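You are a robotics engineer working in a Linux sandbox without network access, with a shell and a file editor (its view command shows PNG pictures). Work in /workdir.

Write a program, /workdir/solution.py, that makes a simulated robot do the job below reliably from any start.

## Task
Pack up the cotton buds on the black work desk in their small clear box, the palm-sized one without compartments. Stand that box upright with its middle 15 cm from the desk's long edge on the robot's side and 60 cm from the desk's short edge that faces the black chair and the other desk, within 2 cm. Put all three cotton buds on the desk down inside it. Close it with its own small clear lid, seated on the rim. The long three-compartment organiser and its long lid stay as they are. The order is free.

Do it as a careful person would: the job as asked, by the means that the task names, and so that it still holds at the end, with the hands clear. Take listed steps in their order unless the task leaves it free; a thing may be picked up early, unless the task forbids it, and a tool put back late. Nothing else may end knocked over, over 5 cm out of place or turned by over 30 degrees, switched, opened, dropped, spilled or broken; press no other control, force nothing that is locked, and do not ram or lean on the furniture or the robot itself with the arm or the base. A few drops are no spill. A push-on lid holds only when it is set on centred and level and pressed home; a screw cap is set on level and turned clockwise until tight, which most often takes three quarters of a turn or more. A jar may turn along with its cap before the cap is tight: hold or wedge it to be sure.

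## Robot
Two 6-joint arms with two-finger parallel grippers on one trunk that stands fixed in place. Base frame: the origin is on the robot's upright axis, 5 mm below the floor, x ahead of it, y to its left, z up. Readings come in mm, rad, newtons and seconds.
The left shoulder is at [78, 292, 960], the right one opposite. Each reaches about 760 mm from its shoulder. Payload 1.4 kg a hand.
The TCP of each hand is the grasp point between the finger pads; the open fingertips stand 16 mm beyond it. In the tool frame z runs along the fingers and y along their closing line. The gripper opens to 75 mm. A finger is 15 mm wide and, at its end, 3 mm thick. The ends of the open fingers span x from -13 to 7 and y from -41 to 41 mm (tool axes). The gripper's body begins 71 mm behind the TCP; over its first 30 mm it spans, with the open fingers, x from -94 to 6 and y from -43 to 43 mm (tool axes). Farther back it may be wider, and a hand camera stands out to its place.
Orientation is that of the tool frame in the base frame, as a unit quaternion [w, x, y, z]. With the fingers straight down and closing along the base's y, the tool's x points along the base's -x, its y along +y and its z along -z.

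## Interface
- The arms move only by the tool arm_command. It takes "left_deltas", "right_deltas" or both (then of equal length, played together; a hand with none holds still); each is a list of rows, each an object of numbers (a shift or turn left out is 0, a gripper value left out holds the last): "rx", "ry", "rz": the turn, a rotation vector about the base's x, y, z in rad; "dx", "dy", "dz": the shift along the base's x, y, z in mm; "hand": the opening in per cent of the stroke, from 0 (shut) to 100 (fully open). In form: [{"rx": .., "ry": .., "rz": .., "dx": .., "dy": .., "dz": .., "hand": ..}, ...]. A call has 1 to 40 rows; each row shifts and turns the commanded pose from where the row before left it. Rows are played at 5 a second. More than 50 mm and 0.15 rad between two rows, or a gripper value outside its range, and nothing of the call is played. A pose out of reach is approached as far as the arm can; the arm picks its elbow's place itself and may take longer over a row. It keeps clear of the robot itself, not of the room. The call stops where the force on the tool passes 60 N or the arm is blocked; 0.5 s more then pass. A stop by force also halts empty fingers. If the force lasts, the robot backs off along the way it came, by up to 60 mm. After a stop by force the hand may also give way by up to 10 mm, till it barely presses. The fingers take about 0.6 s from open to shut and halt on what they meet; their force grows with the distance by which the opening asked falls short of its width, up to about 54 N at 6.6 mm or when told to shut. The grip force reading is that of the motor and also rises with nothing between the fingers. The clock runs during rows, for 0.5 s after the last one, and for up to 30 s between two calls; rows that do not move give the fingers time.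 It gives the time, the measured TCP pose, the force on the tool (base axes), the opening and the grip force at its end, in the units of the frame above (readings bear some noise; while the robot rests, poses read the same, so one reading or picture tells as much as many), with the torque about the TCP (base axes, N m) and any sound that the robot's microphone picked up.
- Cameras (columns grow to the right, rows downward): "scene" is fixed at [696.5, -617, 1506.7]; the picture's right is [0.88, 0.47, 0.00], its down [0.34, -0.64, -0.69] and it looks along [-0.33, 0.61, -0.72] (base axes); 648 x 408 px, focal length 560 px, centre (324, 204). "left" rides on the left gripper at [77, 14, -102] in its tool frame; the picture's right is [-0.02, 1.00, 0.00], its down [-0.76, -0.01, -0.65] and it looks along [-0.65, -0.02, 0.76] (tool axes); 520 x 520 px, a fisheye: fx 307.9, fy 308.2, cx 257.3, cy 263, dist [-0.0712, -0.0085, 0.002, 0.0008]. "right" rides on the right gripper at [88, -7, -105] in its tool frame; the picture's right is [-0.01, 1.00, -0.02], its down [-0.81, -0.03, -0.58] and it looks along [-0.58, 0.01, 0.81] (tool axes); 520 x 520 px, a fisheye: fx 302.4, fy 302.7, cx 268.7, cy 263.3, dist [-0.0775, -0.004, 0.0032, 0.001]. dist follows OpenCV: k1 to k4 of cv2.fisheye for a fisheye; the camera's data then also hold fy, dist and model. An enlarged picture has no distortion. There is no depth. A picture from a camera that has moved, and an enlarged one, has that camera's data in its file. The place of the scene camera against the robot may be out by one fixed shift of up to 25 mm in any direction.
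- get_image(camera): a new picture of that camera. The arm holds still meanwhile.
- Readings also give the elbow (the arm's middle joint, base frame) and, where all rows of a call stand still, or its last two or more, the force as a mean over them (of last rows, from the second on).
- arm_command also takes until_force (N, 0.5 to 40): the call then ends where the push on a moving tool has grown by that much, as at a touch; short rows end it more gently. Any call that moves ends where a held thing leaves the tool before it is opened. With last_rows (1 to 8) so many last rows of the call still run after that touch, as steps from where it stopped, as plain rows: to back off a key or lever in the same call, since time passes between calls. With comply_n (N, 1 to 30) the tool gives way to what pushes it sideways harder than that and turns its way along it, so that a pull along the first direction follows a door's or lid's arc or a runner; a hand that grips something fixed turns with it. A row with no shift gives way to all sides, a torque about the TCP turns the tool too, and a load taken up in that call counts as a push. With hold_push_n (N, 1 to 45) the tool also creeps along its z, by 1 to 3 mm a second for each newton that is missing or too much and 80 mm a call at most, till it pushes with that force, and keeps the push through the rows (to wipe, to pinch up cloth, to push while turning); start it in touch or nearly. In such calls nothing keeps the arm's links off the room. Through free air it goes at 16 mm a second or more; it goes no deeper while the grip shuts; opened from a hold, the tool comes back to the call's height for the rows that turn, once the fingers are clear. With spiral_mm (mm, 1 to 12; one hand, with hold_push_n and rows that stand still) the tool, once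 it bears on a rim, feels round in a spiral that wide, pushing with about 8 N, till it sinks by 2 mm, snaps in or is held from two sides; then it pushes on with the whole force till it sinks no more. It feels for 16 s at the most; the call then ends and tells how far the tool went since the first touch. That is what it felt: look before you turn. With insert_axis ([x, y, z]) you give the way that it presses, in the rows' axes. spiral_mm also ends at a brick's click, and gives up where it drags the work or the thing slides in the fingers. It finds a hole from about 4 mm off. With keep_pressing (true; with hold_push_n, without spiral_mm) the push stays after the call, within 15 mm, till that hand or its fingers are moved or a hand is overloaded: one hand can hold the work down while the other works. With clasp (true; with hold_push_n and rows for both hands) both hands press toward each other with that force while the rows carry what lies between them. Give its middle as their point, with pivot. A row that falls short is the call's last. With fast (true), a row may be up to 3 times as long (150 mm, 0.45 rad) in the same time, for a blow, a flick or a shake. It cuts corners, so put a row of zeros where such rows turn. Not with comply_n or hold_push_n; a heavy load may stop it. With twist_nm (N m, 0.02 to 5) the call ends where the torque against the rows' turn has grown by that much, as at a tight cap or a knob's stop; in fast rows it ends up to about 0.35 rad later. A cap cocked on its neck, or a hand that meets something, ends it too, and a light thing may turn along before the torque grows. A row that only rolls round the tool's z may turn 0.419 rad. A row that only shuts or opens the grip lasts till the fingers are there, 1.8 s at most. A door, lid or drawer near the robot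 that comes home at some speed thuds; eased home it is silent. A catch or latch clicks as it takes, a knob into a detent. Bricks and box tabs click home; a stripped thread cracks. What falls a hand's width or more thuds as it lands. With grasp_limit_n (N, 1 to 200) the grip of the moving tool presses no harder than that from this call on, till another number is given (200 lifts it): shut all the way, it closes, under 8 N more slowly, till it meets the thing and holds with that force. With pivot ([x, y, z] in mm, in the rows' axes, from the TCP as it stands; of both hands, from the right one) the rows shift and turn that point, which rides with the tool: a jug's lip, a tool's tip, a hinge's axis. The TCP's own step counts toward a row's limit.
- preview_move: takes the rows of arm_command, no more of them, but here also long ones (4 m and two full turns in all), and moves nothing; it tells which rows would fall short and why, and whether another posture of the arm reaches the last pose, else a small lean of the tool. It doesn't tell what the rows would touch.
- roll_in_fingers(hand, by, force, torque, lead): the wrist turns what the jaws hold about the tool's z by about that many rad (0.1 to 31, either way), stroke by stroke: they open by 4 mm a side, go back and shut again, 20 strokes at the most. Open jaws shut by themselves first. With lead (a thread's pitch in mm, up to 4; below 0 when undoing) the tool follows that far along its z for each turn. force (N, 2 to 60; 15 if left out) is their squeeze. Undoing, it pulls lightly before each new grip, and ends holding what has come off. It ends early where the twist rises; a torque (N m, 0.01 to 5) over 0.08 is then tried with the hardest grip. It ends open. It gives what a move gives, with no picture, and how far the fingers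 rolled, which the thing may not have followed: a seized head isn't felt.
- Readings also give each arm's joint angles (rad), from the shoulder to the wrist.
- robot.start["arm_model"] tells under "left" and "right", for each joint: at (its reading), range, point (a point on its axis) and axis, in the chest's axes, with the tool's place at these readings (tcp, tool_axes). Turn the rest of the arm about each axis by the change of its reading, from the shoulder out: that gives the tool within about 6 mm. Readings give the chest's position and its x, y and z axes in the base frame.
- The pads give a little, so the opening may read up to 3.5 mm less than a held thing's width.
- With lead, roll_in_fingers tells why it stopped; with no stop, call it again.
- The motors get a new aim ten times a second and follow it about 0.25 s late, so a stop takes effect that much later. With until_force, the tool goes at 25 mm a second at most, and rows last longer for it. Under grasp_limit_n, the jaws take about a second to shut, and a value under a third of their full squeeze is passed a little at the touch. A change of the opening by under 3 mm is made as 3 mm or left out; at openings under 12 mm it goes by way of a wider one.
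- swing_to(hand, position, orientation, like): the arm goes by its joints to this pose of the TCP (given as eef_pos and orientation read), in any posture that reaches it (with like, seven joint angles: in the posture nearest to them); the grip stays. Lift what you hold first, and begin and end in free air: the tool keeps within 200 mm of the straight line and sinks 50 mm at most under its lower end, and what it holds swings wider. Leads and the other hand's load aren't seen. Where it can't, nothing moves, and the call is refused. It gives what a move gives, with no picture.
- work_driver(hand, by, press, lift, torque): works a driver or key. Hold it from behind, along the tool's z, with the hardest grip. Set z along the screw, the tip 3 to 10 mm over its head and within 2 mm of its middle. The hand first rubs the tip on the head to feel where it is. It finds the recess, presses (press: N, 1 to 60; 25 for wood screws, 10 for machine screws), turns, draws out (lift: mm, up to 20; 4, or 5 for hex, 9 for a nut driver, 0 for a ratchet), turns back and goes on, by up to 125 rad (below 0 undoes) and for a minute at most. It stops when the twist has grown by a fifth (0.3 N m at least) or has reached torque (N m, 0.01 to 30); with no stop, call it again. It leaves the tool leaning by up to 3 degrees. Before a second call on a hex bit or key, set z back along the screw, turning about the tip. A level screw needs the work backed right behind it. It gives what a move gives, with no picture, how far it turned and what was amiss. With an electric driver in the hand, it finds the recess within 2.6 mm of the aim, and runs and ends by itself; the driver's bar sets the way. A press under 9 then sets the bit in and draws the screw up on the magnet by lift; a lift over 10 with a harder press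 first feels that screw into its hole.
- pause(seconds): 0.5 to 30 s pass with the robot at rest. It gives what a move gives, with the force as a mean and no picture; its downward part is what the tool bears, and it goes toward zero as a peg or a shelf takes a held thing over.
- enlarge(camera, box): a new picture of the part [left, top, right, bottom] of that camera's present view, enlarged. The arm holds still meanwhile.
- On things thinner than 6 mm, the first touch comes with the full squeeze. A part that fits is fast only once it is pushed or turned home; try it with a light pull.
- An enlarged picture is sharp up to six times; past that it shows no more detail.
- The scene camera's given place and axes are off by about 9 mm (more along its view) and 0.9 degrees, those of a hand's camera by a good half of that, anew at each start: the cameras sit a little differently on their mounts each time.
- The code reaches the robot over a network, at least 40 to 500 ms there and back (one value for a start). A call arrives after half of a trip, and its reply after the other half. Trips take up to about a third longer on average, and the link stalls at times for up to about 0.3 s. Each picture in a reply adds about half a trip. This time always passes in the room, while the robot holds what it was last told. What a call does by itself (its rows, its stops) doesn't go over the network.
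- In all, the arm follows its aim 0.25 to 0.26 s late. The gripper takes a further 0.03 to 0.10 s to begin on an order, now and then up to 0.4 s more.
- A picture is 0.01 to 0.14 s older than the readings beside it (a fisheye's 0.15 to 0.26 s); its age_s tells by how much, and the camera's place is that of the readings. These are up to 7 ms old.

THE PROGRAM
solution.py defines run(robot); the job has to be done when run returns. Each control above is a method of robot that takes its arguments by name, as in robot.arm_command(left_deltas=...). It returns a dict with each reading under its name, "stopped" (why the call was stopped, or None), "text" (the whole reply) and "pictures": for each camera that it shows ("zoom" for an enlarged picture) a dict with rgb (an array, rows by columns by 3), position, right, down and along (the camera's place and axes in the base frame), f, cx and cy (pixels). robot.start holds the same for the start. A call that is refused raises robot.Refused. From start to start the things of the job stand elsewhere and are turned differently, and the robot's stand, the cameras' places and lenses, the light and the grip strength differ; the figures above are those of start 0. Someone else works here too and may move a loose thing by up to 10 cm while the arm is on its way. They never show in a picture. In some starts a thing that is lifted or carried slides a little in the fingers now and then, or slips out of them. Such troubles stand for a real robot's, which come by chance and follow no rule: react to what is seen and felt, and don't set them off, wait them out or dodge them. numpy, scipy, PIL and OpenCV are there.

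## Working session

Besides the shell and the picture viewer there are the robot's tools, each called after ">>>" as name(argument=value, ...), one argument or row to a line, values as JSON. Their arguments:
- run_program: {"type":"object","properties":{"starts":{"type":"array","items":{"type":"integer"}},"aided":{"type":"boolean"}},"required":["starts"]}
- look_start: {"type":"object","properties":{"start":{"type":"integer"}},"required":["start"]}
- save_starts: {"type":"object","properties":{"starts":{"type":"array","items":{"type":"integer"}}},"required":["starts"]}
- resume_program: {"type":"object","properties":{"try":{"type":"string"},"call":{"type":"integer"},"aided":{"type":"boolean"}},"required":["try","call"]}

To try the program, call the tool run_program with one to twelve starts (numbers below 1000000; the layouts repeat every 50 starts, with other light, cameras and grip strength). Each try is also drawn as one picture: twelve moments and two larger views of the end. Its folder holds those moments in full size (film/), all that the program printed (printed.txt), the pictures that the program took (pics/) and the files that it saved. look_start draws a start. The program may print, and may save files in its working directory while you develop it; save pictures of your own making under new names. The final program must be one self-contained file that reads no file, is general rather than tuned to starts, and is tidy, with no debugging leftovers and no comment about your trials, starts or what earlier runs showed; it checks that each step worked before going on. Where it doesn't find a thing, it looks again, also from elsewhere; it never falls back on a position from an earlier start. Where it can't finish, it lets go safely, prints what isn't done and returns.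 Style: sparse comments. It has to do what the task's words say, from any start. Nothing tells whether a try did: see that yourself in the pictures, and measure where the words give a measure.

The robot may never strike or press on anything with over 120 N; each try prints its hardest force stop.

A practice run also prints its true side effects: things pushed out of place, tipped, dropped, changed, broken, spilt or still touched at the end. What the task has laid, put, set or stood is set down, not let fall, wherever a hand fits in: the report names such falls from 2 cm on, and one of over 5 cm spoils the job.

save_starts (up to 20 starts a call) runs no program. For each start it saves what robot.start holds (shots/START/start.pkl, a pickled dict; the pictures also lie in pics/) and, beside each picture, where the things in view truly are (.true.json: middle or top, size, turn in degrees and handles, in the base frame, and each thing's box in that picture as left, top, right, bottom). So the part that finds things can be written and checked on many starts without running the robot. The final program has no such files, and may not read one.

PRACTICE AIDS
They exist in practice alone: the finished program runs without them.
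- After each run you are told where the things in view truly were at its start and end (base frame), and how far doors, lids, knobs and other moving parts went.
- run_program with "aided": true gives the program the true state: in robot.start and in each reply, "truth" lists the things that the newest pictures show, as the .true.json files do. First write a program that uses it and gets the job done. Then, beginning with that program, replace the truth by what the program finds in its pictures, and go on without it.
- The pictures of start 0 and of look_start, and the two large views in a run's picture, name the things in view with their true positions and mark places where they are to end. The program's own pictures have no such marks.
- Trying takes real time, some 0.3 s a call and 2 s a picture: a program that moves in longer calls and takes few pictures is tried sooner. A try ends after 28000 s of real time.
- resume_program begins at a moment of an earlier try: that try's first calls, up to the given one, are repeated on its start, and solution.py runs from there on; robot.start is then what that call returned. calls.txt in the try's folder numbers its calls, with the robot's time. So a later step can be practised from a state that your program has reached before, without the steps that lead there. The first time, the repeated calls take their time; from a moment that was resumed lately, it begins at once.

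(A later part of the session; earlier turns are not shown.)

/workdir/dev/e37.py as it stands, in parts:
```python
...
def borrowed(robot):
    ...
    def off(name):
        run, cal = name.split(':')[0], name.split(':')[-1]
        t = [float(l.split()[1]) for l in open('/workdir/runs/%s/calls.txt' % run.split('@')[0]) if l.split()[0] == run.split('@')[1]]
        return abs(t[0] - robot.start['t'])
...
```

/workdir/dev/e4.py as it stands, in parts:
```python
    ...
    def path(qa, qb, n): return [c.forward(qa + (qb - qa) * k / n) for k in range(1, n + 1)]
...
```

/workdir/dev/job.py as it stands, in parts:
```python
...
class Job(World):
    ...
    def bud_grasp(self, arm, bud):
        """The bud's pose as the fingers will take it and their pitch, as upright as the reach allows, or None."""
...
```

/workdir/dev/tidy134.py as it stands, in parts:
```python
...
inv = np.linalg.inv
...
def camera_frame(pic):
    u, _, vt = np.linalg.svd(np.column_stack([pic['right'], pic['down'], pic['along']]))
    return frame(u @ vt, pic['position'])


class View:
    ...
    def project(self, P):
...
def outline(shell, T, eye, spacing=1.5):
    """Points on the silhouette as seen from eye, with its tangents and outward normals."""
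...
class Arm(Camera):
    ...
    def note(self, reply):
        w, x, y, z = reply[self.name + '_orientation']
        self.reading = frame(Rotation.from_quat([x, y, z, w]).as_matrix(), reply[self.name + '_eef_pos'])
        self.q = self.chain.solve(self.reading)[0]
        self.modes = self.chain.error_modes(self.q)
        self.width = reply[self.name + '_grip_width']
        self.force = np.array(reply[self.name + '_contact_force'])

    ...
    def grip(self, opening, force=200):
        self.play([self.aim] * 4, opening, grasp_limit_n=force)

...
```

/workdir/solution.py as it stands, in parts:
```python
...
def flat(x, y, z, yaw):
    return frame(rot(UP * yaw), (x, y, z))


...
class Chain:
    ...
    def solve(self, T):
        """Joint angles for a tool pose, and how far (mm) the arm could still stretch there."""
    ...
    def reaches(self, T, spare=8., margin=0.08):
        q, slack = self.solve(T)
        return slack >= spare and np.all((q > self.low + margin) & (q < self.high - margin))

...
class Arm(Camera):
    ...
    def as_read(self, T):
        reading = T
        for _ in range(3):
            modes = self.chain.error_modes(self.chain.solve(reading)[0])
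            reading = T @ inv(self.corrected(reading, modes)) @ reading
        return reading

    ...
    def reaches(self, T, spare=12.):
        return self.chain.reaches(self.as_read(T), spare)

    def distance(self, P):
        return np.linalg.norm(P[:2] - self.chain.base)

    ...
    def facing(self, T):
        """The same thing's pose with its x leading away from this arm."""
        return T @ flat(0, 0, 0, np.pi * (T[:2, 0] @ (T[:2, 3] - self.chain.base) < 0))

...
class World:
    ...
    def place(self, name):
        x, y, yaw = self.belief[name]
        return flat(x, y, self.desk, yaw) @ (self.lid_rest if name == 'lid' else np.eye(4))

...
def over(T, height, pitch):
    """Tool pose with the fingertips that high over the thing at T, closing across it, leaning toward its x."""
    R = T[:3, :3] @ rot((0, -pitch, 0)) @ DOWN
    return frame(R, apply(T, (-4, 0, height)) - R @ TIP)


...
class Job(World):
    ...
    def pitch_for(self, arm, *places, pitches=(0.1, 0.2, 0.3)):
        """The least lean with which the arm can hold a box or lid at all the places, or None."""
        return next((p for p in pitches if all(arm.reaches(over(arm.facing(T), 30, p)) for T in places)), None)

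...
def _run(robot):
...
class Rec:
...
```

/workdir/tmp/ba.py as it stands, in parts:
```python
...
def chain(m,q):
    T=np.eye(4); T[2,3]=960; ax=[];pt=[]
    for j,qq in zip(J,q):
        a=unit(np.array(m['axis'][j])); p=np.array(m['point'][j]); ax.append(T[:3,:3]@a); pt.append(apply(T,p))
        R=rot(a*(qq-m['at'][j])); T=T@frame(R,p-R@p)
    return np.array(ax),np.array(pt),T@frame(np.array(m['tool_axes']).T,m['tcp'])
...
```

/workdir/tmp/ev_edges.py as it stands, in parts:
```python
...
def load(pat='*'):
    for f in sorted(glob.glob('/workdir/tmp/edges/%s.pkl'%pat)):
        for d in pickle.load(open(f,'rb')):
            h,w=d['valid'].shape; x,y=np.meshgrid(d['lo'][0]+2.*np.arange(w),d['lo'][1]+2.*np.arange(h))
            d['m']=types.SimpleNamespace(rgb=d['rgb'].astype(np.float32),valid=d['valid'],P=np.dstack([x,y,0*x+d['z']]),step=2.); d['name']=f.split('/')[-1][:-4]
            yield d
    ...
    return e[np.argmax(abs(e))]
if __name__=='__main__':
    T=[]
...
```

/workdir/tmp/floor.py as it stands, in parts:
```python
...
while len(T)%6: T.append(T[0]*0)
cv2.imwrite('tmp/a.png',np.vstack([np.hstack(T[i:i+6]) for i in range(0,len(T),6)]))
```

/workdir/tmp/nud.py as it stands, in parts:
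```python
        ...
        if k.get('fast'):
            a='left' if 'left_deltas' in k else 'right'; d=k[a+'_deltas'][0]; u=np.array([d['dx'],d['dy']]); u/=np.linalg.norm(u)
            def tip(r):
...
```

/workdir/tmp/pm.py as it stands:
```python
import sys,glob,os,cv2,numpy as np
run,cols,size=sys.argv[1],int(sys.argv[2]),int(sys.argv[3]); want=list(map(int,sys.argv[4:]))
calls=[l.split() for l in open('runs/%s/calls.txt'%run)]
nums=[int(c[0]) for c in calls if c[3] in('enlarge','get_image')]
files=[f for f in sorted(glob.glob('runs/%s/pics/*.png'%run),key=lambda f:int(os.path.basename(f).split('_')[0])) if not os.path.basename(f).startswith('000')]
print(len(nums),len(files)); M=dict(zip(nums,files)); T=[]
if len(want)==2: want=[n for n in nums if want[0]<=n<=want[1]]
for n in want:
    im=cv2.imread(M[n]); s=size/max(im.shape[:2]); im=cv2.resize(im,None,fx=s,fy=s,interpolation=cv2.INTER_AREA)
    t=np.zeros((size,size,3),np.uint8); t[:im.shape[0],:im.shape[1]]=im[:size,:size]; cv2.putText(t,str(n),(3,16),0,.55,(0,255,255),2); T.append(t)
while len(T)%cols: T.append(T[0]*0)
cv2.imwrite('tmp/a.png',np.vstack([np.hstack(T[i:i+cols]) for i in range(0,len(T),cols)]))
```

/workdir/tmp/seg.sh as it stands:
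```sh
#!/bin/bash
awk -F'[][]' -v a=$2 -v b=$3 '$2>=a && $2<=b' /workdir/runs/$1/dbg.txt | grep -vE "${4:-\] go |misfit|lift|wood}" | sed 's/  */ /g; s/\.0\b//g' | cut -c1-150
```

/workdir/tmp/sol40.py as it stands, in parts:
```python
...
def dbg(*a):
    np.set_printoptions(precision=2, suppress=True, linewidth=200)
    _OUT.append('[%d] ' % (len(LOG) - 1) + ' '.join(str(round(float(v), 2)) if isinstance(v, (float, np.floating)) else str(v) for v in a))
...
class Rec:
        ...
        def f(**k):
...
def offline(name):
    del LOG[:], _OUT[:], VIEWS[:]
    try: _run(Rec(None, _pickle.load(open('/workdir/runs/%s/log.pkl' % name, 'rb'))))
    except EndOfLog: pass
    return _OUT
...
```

```bash
cd /workdir && tmp/seg.sh 136_start1028 0 60; echo ......; tmp/seg.sh 136_start1032 50 125 'misfit|wood|fit '
```

```text
[3] tip 0.68 [ 1.14 -2.31 0.72 0. 0. 0. ]
[4] tip 1.21 [ 2.72 -2.09 -5.31 0. 0. -0.01]
[6] tip 0.89 [ 2.55 -2.07 -5.32 0. 0. -0.01]
[10] tip 0.77 [-2.54 1.01 -2.89 -0. -0. -0. ]
[11] tip 1.11 [ -0.85 1.6 -11.53 -0. 0. -0. ]
[13] tip 0.82 [ -0.68 1.61 -11.55 -0. -0. -0. ]
[15] cand scene box 0.99 [530. -52.5] 3
[17] fit 0.97 0.56
[17] fit 0.35 0.24
[17] fit 0 0.63
[17] see right box 0.63 [8.54 8.07] [-17.33 2.64 4.46]
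[17] fit 0.93 0.61
[17] fit 0 0.61
[17] rival 0.61
[17] rim 0.15
[19] fit 0.93 0.65
[19] fit 0.25 0.23
[19] fit 0 0.65
[19] see right box 0.65 [-4.07 -1.19] [-1.03 0.4 -1.89]
[21] fit 0.73 0.48
[21] fit 0.34 0.43
[21] fit 0 0.56
[21] see right box NOT
[23] fit 0.98 0.61
[23] fit 0.49 0.55
[23] fit 0 0.59
[23] see right box 0.61 [-9.18 -5.31] [7.09 0.54 3.13]
[25] fit 0.92 0.7
[25] fit 0 0.7
[25] see right box 0.7 [-0.57 7.12] [-0.89 -0.72 -5. ]
[25] moved 6.59
[27] cand right box 0.95 [545. -50.38] 0
[29] fit 0.93 0.68
[29] fit 0.29 0.22
[29] fit 0 0.68
[29] see right box 0.68 [ 2.76 -0.04] [-7.35 -0.29 -3.75]
[29] fit 0.91 0.69
[29] fit 0 0.69
[29] rival 0.69
[29] rim 0.13
[29] SETBACK the box was moved
[32] tip 0.34 [ 2.49 -2.08 -5.22 0. 0. -0.01]
[33] tip 0.16 [ 2.49 -2.09 -5.22 0. 0. -0.01]
[35] tip 1.01 [ 2.34 -2.07 -5.23 0. 0. -0.01]
[39] tip 0.04 [ -1.71 1.44 -11.44 -0. 0.01 -0. ]
[40] tip 0.4 [ -1.7 1.45 -11.33 -0. 0.01 -0. ]
[42] tip 0.74 [ -1.56 1.47 -11.35 -0. 0.01 -0. ]
[45] cand right box 0.94 [545. -51.63] 0
[47] fit 0.95 0.68
[47] fit 0.29 0.22
[47] fit 0 0.68
[47] see right box 0.68 [-0.39 0.35] [-5.38 -0.64 -3.12]
[47] fit 0.92 0.69
[47] fit 0 0.69
[47] rival 0.69
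[47] rim 0.12
[49] fit 0.94 0.67
[49] fit 0 0.67
[49] see right box 0.67 [0.74 1.38] [-1.71 -0.91 -3.16]
[51] fit 0.73 0.47
[51] fit 0 0.54
[51] see right box NOT
[53] fit 0.99 0.6
[53] fit 0.5 0.55
[53] fit 0 0.6
[53] see right box 0.6 [-6.65 -4.5 ] [ 8.33 -0.19 3.51]
[53] moved 5.12
[55] fit 0.92 0.69
[55] fit 0 0.69
[55] see right box 0.69 [4.05 6.17] [ 0.12 -0.88 -3.47]
[55] moved 5.48
[57] cand right box 0.92 [542.5 -49.98] 0
[59] fit 0.93 0.68
[59] fit 0.27 0.23
[59] fit 0 0.68
[59] see right box 0.68 [-1.81 -0.71] [-4.29 -0.02 -1.28]
[59] fit 0.91 0.69
[59] fit 0 0.69
[59] rival 0.69
[59] rim 0.12
[59] SETBACK the box was moved
 job.persist(*steps[0][:2])
......
[50] see right box 0.75 [-0.57 0.22] [-0.07 0.22 0.11]
[51] PACKED 0 0 []
[51] TRUE bud [396, 123, 745] 9 1 [742, 747]
[51] TRUE bud [466, 5, 745] -138 0 [743, 747]
[51] TRUE bud [506, 331, 745] 95 0 [743, 747]
[51] TRUE bud box [453, -89, 753] 1 0 [743, 763]
[52] go [-0.22 1.64 2.66] 1.86
[53] see scene box 0.91 [0.1 0.09] [0.14 0.45 0.02]
[54] budcand 0.91 [469.5 10.5]
[55] bud scene [-0.05 2.58]
[55] budcand 0.89 [507. 336.]
[56] bud scene [2.46 3.66]
[56] budcand 0.84 [402. 127.5]
[57] bud scene [2.1 4.35]
[58] go [-1.57 -3. -8.45] 4.27
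[59] see right box 0.77 [-0.11 0.25] [-0.52 0.2 0.12]
[59] BRING right left [452.18 -86.55] [470.81 -53.54]
[60] go [-1.79 0.76 1.96] 2.04
[61] see right box 0.81 [ 0.3 -0.38] [-0.18 0.21 0.47]
[62] go [2.12 0.08 1.15] 2.16
[63] go [-0.68 -1.82 -0.95] 1.96
[64] go [-0.18 0.08 -0.95] 0.35
[66] TAKE box right 0.1 59.8 [ 1.34 -0.42 17.58] [ 1.1 -0.3 3.9]
[67] lift 12 [-0.41 -0.12 14.1 ] [0.1 1.39 0.1 ]
[68] go [1.22 0.58 1.16] 1.39
[71] lift 35 [ 1.1 0.28 32.3 ] [ 0.04 1.18 -0.13]
[71] TRUE bud box [471, -57, 753] 1 0 [743, 763]
[71] TRUE bud box lid [677, -94, 748] 60 0 [743, 752]
[72] go [1.8 2.21 9.6 ] 4.08
[73] see right box 0.74 [1.69 0.58] [ 1.18 -0.09 0.22]
[74] go [ 0.67 -0.04 4.34] 1.48
[75] see right box 0.72 [0.91 0.46] [ 0.6 -0.16 0.12]
[76] PACKED 0 0 []
[76] TRUE bud [396, 123, 745] 9 1 [742, 747]
[76] TRUE bud [466, 5, 745] -138 0 [743, 747]
[76] TRUE bud [506, 331, 745] 95 0 [743, 747]
[76] TRUE bud box [471, -57, 753] 1 0 [743, 763]
[77] go [-2.09 -0.34 -6.52] 2.89
[78] go [2.07 0.18 2.08] 2.17
[79] see left box 0.94 [ 0.29 -29.79] [11.65 -4.14 -2.5 ]
[80] go [0.4 0.11 4.36] 1.41
[81] see left box 0.93 [ 4.72 -2.52] [ 1.74 -0.28 -0.58]
[82] go [ 0.11 1.19 -9.94] 3.23
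[83] see left box 0.89 [-3.34 -3.31] [-1.33 0. -1.48]
[84] go [ 0.44 -0.75 5.01] 1.74
[85] see left box 0.94 [3.09 0.64] [ 0.84 0.69 -0.3 ]
[86] go [-1.68 0.72 -4.84] 2.35
[87] bud left [-1.08 0.1 ]
[87] PICK left 0.35 [ 0. 0. -0.]
[88] go [-1.63 0.31 -1.15] 1.7
[89] bud left [ 0.89 -1.4 ]
[90] go [ 0.38 0.7 -0.95] 0.85
[91] down [-0.88 0. -2.24] [-4.1 1. 11.2]
[93] lift 22 [-1.12 -0.86 25.4 ] [-0.21 1.82 -0.11]
[93] width 1.4
[93] TRUE bud [395, 125, 768] 9 1 [766, 771]
[93] TRUE bud [466, 5, 745] -138 0 [743, 747]
[93] TRUE bud [506, 331, 745] 95 0 [743, 747]
[94] stick 0.2
[94] end -6.3
[95] go [ 0.6 1.13 -3.6 ] 1.68
[96] see left box 0.85 [-5.02 1.88] [-2.99 0.54 0.74]
[97] stick 0.2
[97] end 0.2
[98] go [ 0.37 -0.68 -0.83] 0.84
[99] in [ 1.17 -0.83 -20.46] [ 0.6 -1.7 2.9]
[101] lift 35 [-2.39 1.49 29.9 ] [0.03 2.39 0.02]
[102] go [ 2.37 -2.28 14.37] 5.46
[103] see left box 0.94 [ 3.05 -0.59] [ 1.13 0.33 -0.29]
[104] PACKED 1 1 [array([2. , 9.45, 6. , 0. ])]
[104] TRUE bud [474, -48, 749] 1 0 [747, 751]
[104] TRUE bud [466, 5, 745] -138 0 [743, 747]
[104] TRUE bud [506, 331, 745] 95 0 [743, 747]
[104] TRUE bud box [473, -57, 753] 1 0 [743, 763]
[105] go [-0.67 0.34 0.38] 0.76
[106] bud left [-3.35 6.33]
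[106] PICK left 0.35 [ 0. 0. -0.]
[107] go [ -4.74 0.57 -11.63] 5.93
[108] bud left [-3.43 6.74]
[109] go [-0.19 0.01 0.83] 0.32
[110] down [-0.2 -0.28 1.98] [-1.2 -1.1 5.7]
[112] lift 22 [-0.6 0.04 21.5 ] [0.04 1.62 0.11]
[112] width 1.4
[112] TRUE bud [474, -48, 749] 1 0 [747, 751]
[112] TRUE bud [466, 5, 745] -138 0 [743, 747]
[112] TRUE bud [506, 331, 745] 95 0 [743, 747]
[113] stick 0.19
[113] end -2.05
[114] go [ 2.7 1.24 -1.16] 3
[115] see left box 0.85 [ 0.39 -0.88] [-1.31 0.07 0.38]
[116] stick 0.19
[116] end -0.05
[117] go [ 0.03 0.11 -1.06] 0.35
[118] in [ 0.33 -0.31 -21.74] [-1.5 0.5 2.2]
[120] lift 35 [ 0.17 0.99 35.8 ] [ 0.25 1.53 -0.38]
[121] go [ 3.43 -2.91 15.5 ] 6.49
[122] see left box 0.94 [2.69 1.66] [ 0.95 0.27 -0.35]
[123] PACKED 2 2 [array([ 1.85, 10.05, 6. , 0. ]), array([ 1.6 , -10.35, 6. , 0. ])]
[123] TRUE bud [475, -45, 749] 1 0 [747, 751]
[123] TRUE bud [466, 5, 745] -138 0 [743, 747]
[123] TRUE bud [475, -66, 749] 1 0 [747, 751]
[123] TRUE bud box [474, -55, 753] 1 0 [743, 763]
[124] go [-0.16 0.14 0.11] 0.3
[125] bud left [-2.95 -4.18]
[125] PICK left 0.35 [0. 0. 0.]
```

```bash
cd /workdir && cp solution.py tmp/dbgsol.py && cat > tmp/r1.py <<'EOF'
import sys,pickle; sys.path.insert(0,'/workdir/tmp')
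import dbgsol as S, numpy as np
from dbgsol import *
log=pickle.load(open('runs/136_start1032/log.pkl','rb'))
jobs=[]
o=S.Job.__init__
def init(s,r): o(s,r); jobs.append(s)
S.Job.__init__=init
try: S._run(S.Rec(None,log[:88]))
except S.EndOfLog: pass
j=jobs[0]; a=j.left; box=j.place('box'); bud=flat(396,123,j.desk+2,np.radians(9))
print(a.chain.base,a.distance(box[:3,3]),a.distance(bud[:3,3]),j.pitch_for(a,box))
for p in np.arange(.05,.7,.05):
    print(round(p,2),a.reaches(over(a.facing(bud),15,p)),a.reaches(over(a.facing(box),30,p)),a.chain.solve(a.as_read(over(a.facing(box),30,p))),a.chain.solve(a.as_read(over(a.facing(bud),15,p)))[0].round(2))
print(a.chain.low,a.chain.high)
EOF
python3 tmp/r1.py; sed -n 88,104p runs/135_start1032/calls.txt | tr '\n' ';'; ls runs/135_start1032/film
```

```text
[ 60.1 299.9] 545.7588298455308 379.63458746536776 0.3
0.05 True False (array([0.69, 1.42, 0.24, 1.35, 1.58, 0.71]), np.float64(-31.223265309635053)) [0.44 0.68 1.74 0.6  1.58 0.62]
0.1 True False (array([0.7 , 1.42, 0.24, 1.32, 1.62, 0.72]), np.float64(-21.500657731125784)) [0.45 0.65 1.8  0.54 1.61 0.63]
0.15 True False (array([0.71, 1.41, 0.24, 1.28, 1.65, 0.73]), np.float64(-11.764486114366036)) [0.47 0.61 1.85 0.47 1.64 0.64]
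0.2 True False (array([0.72, 1.41, 0.24, 1.25, 1.68, 0.74]), np.float64(-2.029770989212011)) [0.48 0.58 1.91 0.41 1.67 0.65]
0.25 True False (array([0.73, 1.22, 0.61, 1.03, 1.72, 0.74]), np.float64(8.723209932736665)) [0.5  0.55 1.96 0.35 1.7  0.66]
0.3 True True (array([0.74, 1.14, 0.78, 0.9 , 1.75, 0.75]), np.float64(18.880859365453603)) [0.51 0.53 2.01 0.28 1.74 0.67]
0.35 True True (array([0.76, 1.08, 0.91, 0.8 , 1.79, 0.75]), np.float64(28.855348781614964)) [0.53 0.5  2.06 0.22 1.77 0.68]
0.4 True True (array([0.77, 1.03, 1.02, 0.71, 1.83, 0.75]), np.float64(38.69867749335839)) [0.55 0.48 2.11 0.15 1.81 0.68]
0.45 True True (array([0.78, 0.98, 1.11, 0.62, 1.86, 0.75]), np.float64(48.41750274111348)) [0.56 0.46 2.16 0.09 1.84 0.69]
0.5 True True (array([0.79, 0.95, 1.2 , 0.53, 1.9 , 0.75]), np.float64(58.00587156123254)) [0.58 0.44 2.21 0.02 1.88 0.69]
0.55 True True (array([0.81, 0.91, 1.27, 0.45, 1.94, 0.75]), np.float64(67.45230303570196)) [ 0.6   0.43  2.25 -0.05  1.92  0.7 ]
0.6 True True (array([0.82, 0.89, 1.35, 0.37, 1.98, 0.75]), np.float64(76.7421490593938)) [ 0.62  0.42  2.3  -0.11  1.96  0.7 ]
0.65 True True (array([0.83, 0.86, 1.41, 0.29, 2.01, 0.74]), np.float64(85.85849530586461)) [ 0.64  0.41  2.34 -0.19  2.    0.7 ]
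[-2.58 -1.54  0.39 -1.54  0.03 -2.06] [3.02 2.06 3.05 1.54 3.11 2.06]
88 249.8 s arm_command;89 250.0 s enlarge;90 254.2 s arm_command;91 256.9 s arm_command;92 259.6 s arm_command;93 263.6 s arm_command;94 265.7 s arm_command;95 267.7 s arm_command;96 269.6 s arm_command;97 271.2 s arm_command;98 272.5 s arm_command;99 273.8 s arm_command;100 275.0 s arm_command;101 278.1 s arm_command;102 280.3 s arm_command;103 285.6 s arm_command;104 285.9 s enlarge;00_0s.png
01_36s.png
02_67s.png
03_106s.png
04_152s.png
05_225s.png
06_286s.png
07_394s.png
08_555s.png
09_708s.png
10_784s.png
11_888s.png
```

```bash
cd /workdir && cat > tmp/v1.py <<'EOF'
import sys,pickle; sys.path.insert(0,'/workdir/tmp')
import dbgsol as S, numpy as np, cv2
log=pickle.load(open('runs/%s/log.pkl'%sys.argv[1],'rb'))
ims=[]; o=S.recognise
def rec(view,shell,T,reach,slant=0.05):
    fs=[]; f=S.fit_shell
    def g(*a):
        r=f(*a); fs.append(r); return r
    S.fit_shell=g
    try: out=o(view,shell,T,reach,slant)
    finally: S.fit_shell=f
    if shell is S.BOX:
        b=max(fs[1::2],key=lambda r:r[2]); im=np.uint8(view.rgb[...,::-1]).copy()
        X,_,_=S.outline(shell,b[0],view.eye,3); uv=view.project(X)
        lo=np.maximum(uv.min(0)-25,0).astype(int); hi=(uv.max(0)+25).astype(int); c=im[lo[1]:hi[1],lo[0]:hi[0]]; s=420/max(c.shape[:2]); c=cv2.resize(c,None,fx=s,fy=s,interpolation=cv2.INTER_CUBIC)
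        for p in uv: cv2.circle(c,tuple(int(v) for v in (p-lo+.5)*s),1,(0,0,255),-1)
        t=np.zeros((420,420,3),np.uint8); t[:c.shape[0],:c.shape[1]]=c[:420,:420]; cv2.putText(t,'%d %.2f'%(len(S.LOG)-1,b[2]),(3,16),0,.55,(0,255,255),2); ims.append(t)
    return out
S.recognise=rec
try: S._run(S.Rec(None,log[:int(sys.argv[2])]))
except S.EndOfLog: pass
ims=ims[-6:]
cv2.imwrite('tmp/a.png',np.vstack([np.hstack(ims[:3]),np.hstack(ims[3:6])]))
EOF
python3 tmp/v1.py 136_start1028 31
```

```text
(no output)
```

View /workdir/tmp/a.png

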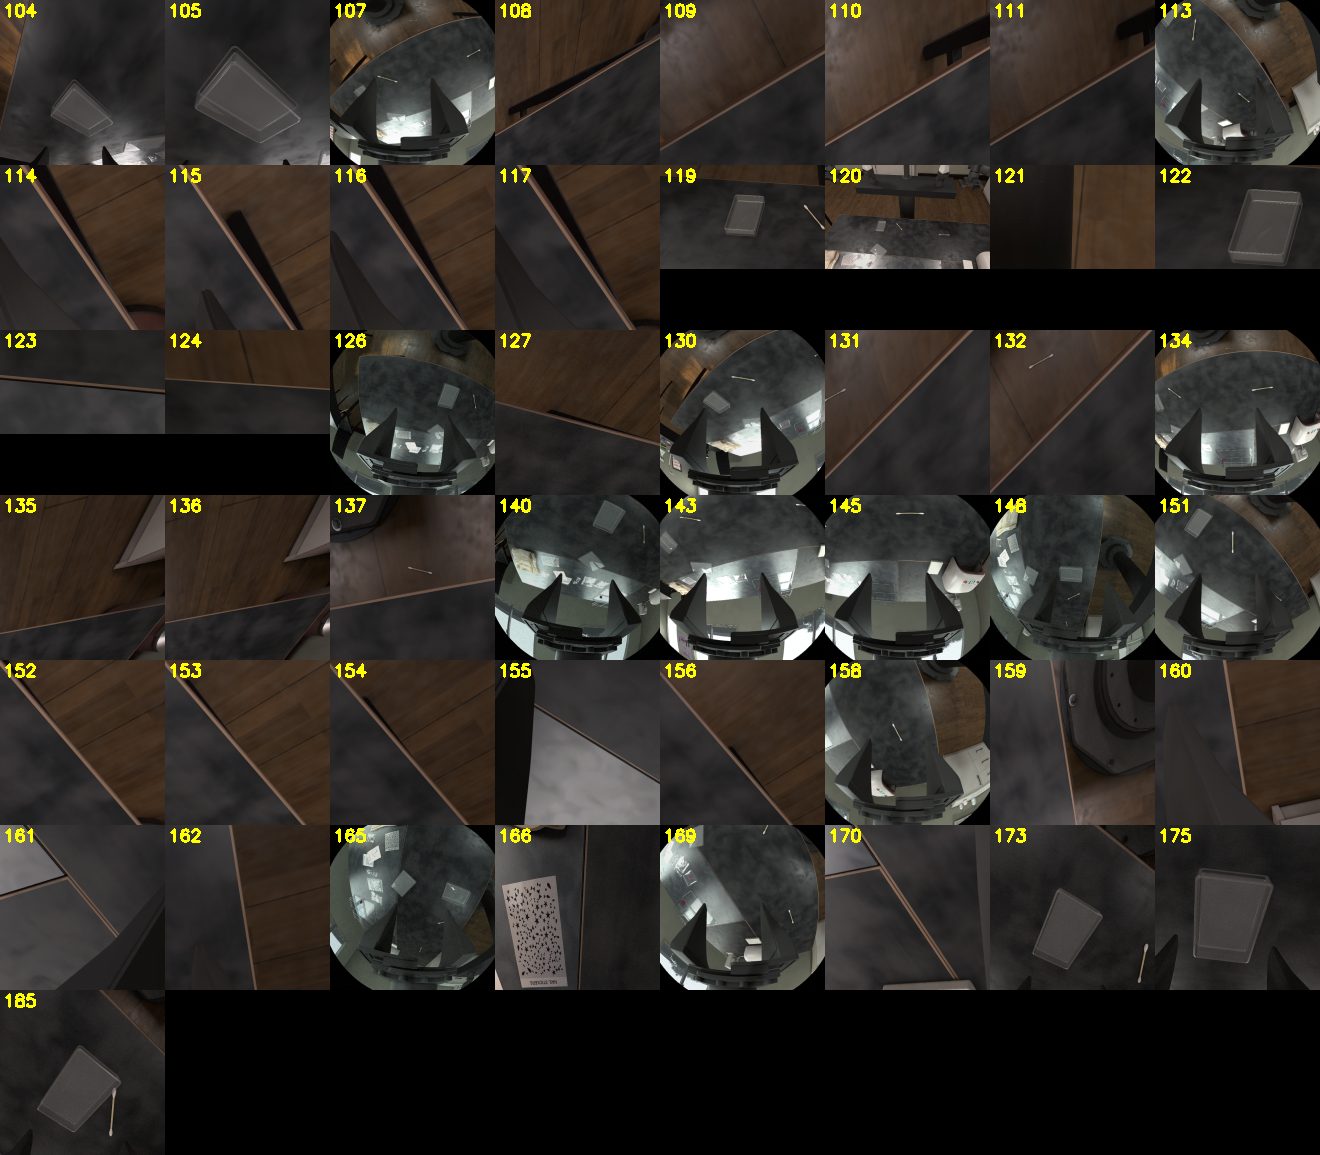

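```bash
cd /workdir && sed -n 104,185p runs/135_start1032/calls.txt | sed 's/ s arm_command/a/; s/ s enlarge/Z/; s/ s get_image/I/' | tr '\n' ';'; python3 tmp/pm.py 135_start1032 8 165 104 185; cat runs/135_start1032/pics/115_zoom.json; python3 - <<'EOF'
import cv2,numpy as np
ims=[cv2.imread('/workdir/runs/135_start1032/film/'+f) for f in ('05_225s.png','06_286s.png','07_394s.png')]
print(ims[0].shape)
h,w=ims[0].shape[:2]
cv2.imwrite('/workdir/tmp/b.png',np.hstack([cv2.resize(i[int(.42*h):int(.75*h),int(.3*w):int(.8*w)],(440,180),interpolation=cv2.INTER_CUBIC) for i in ims]))
EOF
```

```text
104 285.9Z;105 286.9Z;106 291.1a;107 291.4I;108 293.5Z;109 294.1Z;110 294.6Z;111 295.2Z;112 300.2a;113 300.4I;114 302.7Z;115 303.2Z;116 303.8Z;117 304.3Z;118 310.2a;119 310.4Z;120 311.8I;121 316.0Z;122 316.5Z;123 317.1Z;124 317.6Z;125 322.1a;126 322.3I;127 324.4Z;128 328.8a;129 335.0a;130 335.2I;131 337.4Z;132 338.0Z;133 342.2a;134 342.4I;135 344.6Z;136 345.2Z;137 345.7Z;138 350.2a;139 355.4a;140 355.6I;141 362.8a;142 368.7a;143 369.0I;144 375.3a;145 375.5I;146 381.8a;147 386.9a;148 387.1I;149 394.2a;150 399.9a;151 400.2I;152 402.5Z;153 403.0Z;154 403.5Z;155 404.1Z;156 404.6Z;157 408.8a;158 409.1I;159 411.6Z;160 412.2Z;161 412.7Z;162 413.3Z;163 419.1a;164 424.9a;165 425.1I;166 427.5Z;167 433.4a;168 439.1a;169 439.4I;170 442.0Z;171 447.8a;172 453.2a;173 453.4Z;174 459.4a;175 459.7Z;176 463.2a;177 467.1a;178 469.7a;179 471.4a;180 475.2a;181 477.7a;182 479.4a;183 481.8a;184 485.3a;185 485.6Z;181 181
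{"position": [341.3, 148.2, 960.0], "right": [0.457, 0.8891, -0.022], "down": [0.6456, -0.3148, 0.6958], "along": [0.6117, -0.3322, -0.718], "f": 367.6, "cx": 260.1, "cy": 540.4, "age_s": 0.163}(400, 640, 3)
```

View /workdir/tmp/a.png

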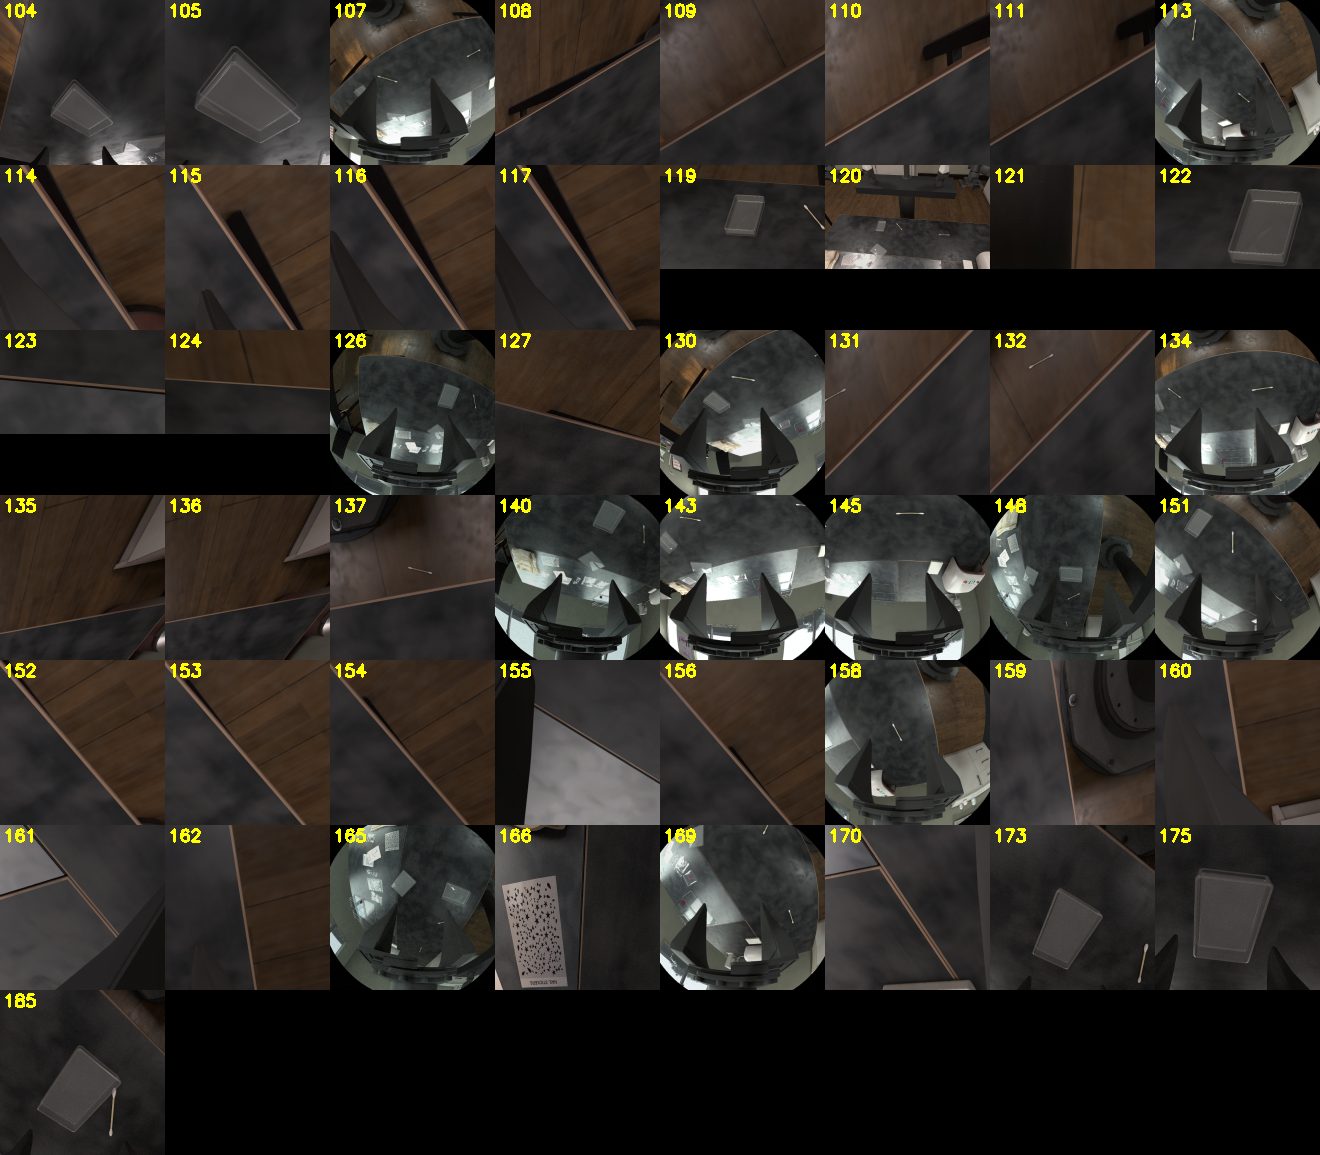

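View /workdir/tmp/b.png

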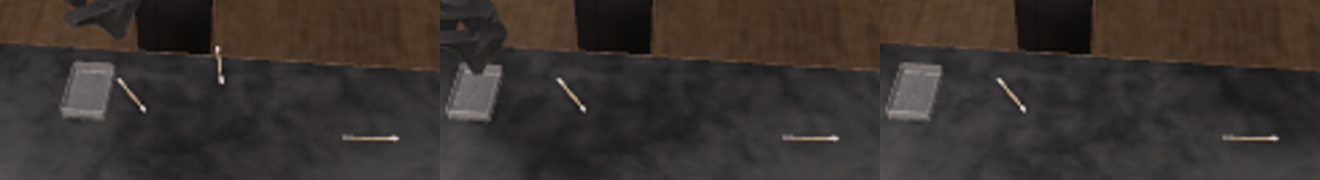

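```bash
cd /workdir && cat > tmp/pseudo.py <<'EOF'
"""Replays an unlogged try from its pictures: pseudo.py RUN START.pkl|log.pkl LASTCALL"""
import sys,pickle,glob,os,json; sys.path.insert(0,'/workdir/tmp')
import dbgsol as S, numpy as np, cv2
from scipy.spatial.transform import Rotation
def replay(run,startfile,last):
    start=pickle.load(open(startfile,'rb'))
    if isinstance(start,list): start=start[0][2]
    start=dict(start); start.pop('truth',None)
    calls=[l.split() for l in open('runs/%s/calls.txt'%run)]
    nums=[int(c[0]) for c in calls if c[3] in('enlarge','get_image')]
    files=[f for f in sorted(glob.glob('runs/%s/pics/*.png'%run),key=lambda f:int(os.path.basename(f).split('_')[0])) if not os.path.basename(f).startswith('000')]
    jobs=[]; o=S.Job.__init__
    def init(s,r): o(s,r); jobs.append(s)
    S.Job.__init__=init
    class Fake:
        Refused=RuntimeError
        def __init__(s): s.start=start; s.k=0; s.w={'left':74.9,'right':74.9}
        def pic(s):
            if s.k>=len(files) or nums[s.k]>last: raise S.EndOfLog
            p=json.load(open(files[s.k][:-3]+'json')); p['rgb']=cv2.imread(files[s.k])[...,::-1]; S.dbg('PIC',nums[s.k]); s.k+=1; return p
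        def get_image(s,camera): return dict(text='',stopped=None,pictures={camera:s.pic()})
        def enlarge(s,camera,box): return dict(text='',stopped=None,pictures={'zoom':s.pic()})
        def arm_command(s,**k):
            n='left' if 'left_deltas' in k else 'right'; a=getattr(jobs[-1],n); T=a.aim
            if s.k and nums[s.k-1]>=last: raise S.EndOfLog
            h=k[n+'_deltas'][0].get('hand')
            if h is not None: s.w[n]=h*.749 if h else {12:59.5,16:1.4}.get(k.get('grasp_limit_n'),0.)
            R=S.camera_frame(json.load(open(files[s.k][:-3]+'json')))@S.inv(a.mount)
            if np.linalg.norm((R-T)[:3,3])<60 and np.linalg.norm((R-T)[:3,:3])<.3: T=R
            q=Rotation.from_matrix(T[:3,:3]).as_quat()
            return {'text':'','stopped':None,n+'_eef_pos':T[:3,3].copy(),n+'_orientation':np.r_[q[3],q[:3]],n+'_grip_width':s.w[n],n+'_contact_force':[0,0,8]}
    try: S._run(S.Rec(Fake()))
    except S.EndOfLog: pass
    S.Job.__init__=o
    return jobs[-1]
if __name__=='__main__':
    j=replay(sys.argv[1],sys.argv[2],int(sys.argv[3]))
    print('\n'.join(l for l in S._OUT if '] go' not in l and ' fit ' not in l))
EOF
python3 tmp/pseudo.py 135_start1032 runs/136_start1032/log.pkl 89 | tail -50 | cut -c1-160
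```

```text
[50]    misfit 0.44 err 
[50] PIC 51
[51] PACKED 0 0 []
[52] PIC 53
[53] see scene box 0.91 [0.11 0.09] [0.15 0.45 0.02]
[53]    misfit 0.6 err 
[53] PIC 54
[54] budcand 0.91 [468.   9.]
[54] PIC 55
[55] bud scene 
[55] budcand 0.88 [507.  337.5]
[55] PIC 56
[56] bud scene 
[56] budcand 0.84 [402.  127.5]
[56] PIC 57
[57] bud scene 
[58] PIC 59
[59] see right box 0.78 [-0.25 -0.09] [-0.37  0.06  0.15]
[59]    misfit 0.84 err 
[59] BRING right left [452.05 -86.67] [470.85 -53.34]
[60] PIC 61
[61] see right box 0.81 [0.2  0.28] [-0.02  0.2   0.46]
[61]    misfit 0.81 err 
[64] TAKE box right 0.1 59.5 [ 0.23 -0.05 14.47] [0 0 8]
[65]    lift 12 [ 6. -0. 27.] [0. 0. 0.]
[69]    lift 35 [ 6. -0. 50.] [0. 0. 0.]
[70] PIC 75
[71] see right box 0.75 [1.19 1.77] [ 1.02 -0.17  0.18]
[71]    misfit 0.88 err 
[72] PIC 77
[73] see right box 0.75 [-1.75 -0.04] [-0.15  0.06  0.19]
[73]    misfit 1.32 err 
[73] PIC 78
[74] PACKED 0 0 []
[76] PIC 81
[77] see left box 0.93 [  1.04 -29.75] [11.14 -4.1  -2.47]
[77]    misfit 3.48 err 
[78] PIC 83
[79] see left box 0.93 [ 13.77 -77.35] [ 2.63 -0.34 -0.79]
[79]    moved 38.46
[79]    misfit 1.43 err 
[80] PIC 85
[81] see left box 0.9 [ 2.43 -4.71] [ 3.49 -1.25 -0.71]
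[81]    misfit 2.59 err 
[82] PIC 87
[83] see left box 0.91 [-5.34  4.59] [-2.53  0.78  0.73]
[83]    misfit 3.23 err 
[84] PIC 89
[85] bud left 
[85] DRAG left 0.1 0.0 [397.48 107.56] [386.   180.67] 0
```

```bash
cd /workdir && cp dev/job.py dev/job134.py && cp dev/world.py dev/world134.py && nproc && ls -la runs/*/log.pkl | awk '{print $5/1e6, $9}' | tail -150 | awk '{n++; s+=$1; printf "%s ", $2} END {print n, s}' | sed 's#runs/##g; s#/log.pkl##g; s#_start#_#g'; cat > tmp/r2.py <<'EOF'
import sys,pickle; sys.path.insert(0,'/workdir/tmp')
import dbgsol as S, numpy as np
from dbgsol import *
log=pickle.load(open('runs/136_start1032/log.pkl','rb'))
jobs=[]
o=S.Job.__init__
def init(s,r): o(s,r); jobs.append(s)
S.Job.__init__=init
try: S._run(S.Rec(None,log[:88]))
except S.EndOfLog: pass
j=jobs[0]
for a in j.arms:
  for d in (230,260,300,400,480,500,520,540,560,580,600):
    n=0;bad=0
    for b in (-.7,-.3,0,.3):
        for yaw in np.radians(np.arange(0,180,20)):
            P=a.chain.base+d*np.array([np.cos(b*a.side),np.sin(b*a.side)]); n+=1
            bad+=j.bud_grasp(a,flat(*P,j.desk+2,yaw)) is None
    print(a.name,d,bad,n,end=' | ')
  print()
EOF
python3 tmp/r2.py
```

```text
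2
068_217 068_218 068_219 068_220 068_221 069_214 069_217 069_218 069_219 069_220 069_221 070_214 070_217 070_218 070_219 070_220 070_222 070_223 070_224 071_250 071_254 071_255 071_256 071_257 071_260 071_261 071_263 071_266 071_274 072_300 072_302 072_304 072_308 072_309 072_312 072_315 072_317 072_321 072_324 072_327 072_328 073_308 074_308 074_325 074_326 074_352 074_371 074_378 075_325 075_326 075_352 075_371 079_42 080_42 082_42 083_101 083_117 083_121 083_300 083_302 083_304 083_308 083_309 083_312 083_327 083_42 083_51 084_42 085_42 086_300 087_51 088_101 089_121 090_300 091_51 092_121 093_51 094_121 095_302 096_121 097_121 098_42 099_101 100_300 101_42 102_300 103_42 104_300 105_42 106_300 107_101 108_121 109_327 110_117 111_51 112_261 116_527 122_527 122_601 122_607 122_608 122_616 122_629 122_636 122_643 122_648 122_657 122_664 122_690 123_616 124_527 124_586 124_587 124_588 124_589 124_590 124_591 124_592 124_593 124_594 124_595 124_596 125_591 125_597 125_598 125_599 125_625 125_641 125_646 125_674 125_691 125_696 125_741 125_791 128_637 128_650 133_637 133_800 133_822 133_825 133_826 133_827 133_833 133_836 133_841 133_842 133_843 133_844 136_1028 136_1032 150 10661.2
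left 230 0 36 | left 260 0 36 | left 300 0 36 | left 400 0 36 | left 480 0 36 | left 500 0 36 | left 520 0 36 | left 540 0 36 | left 560 0 36 | left 580 0 36 | left 600 0 36 | 
right 230 0 36 | right 260 0 36 | right 300 0 36 | right 400 0 36 | right 480 0 36 | right 500 0 36 | right 520 0 36 | right 540 0 36 | right 560 0 36 | right 580 0 36 | right 600 0 36 | 
```

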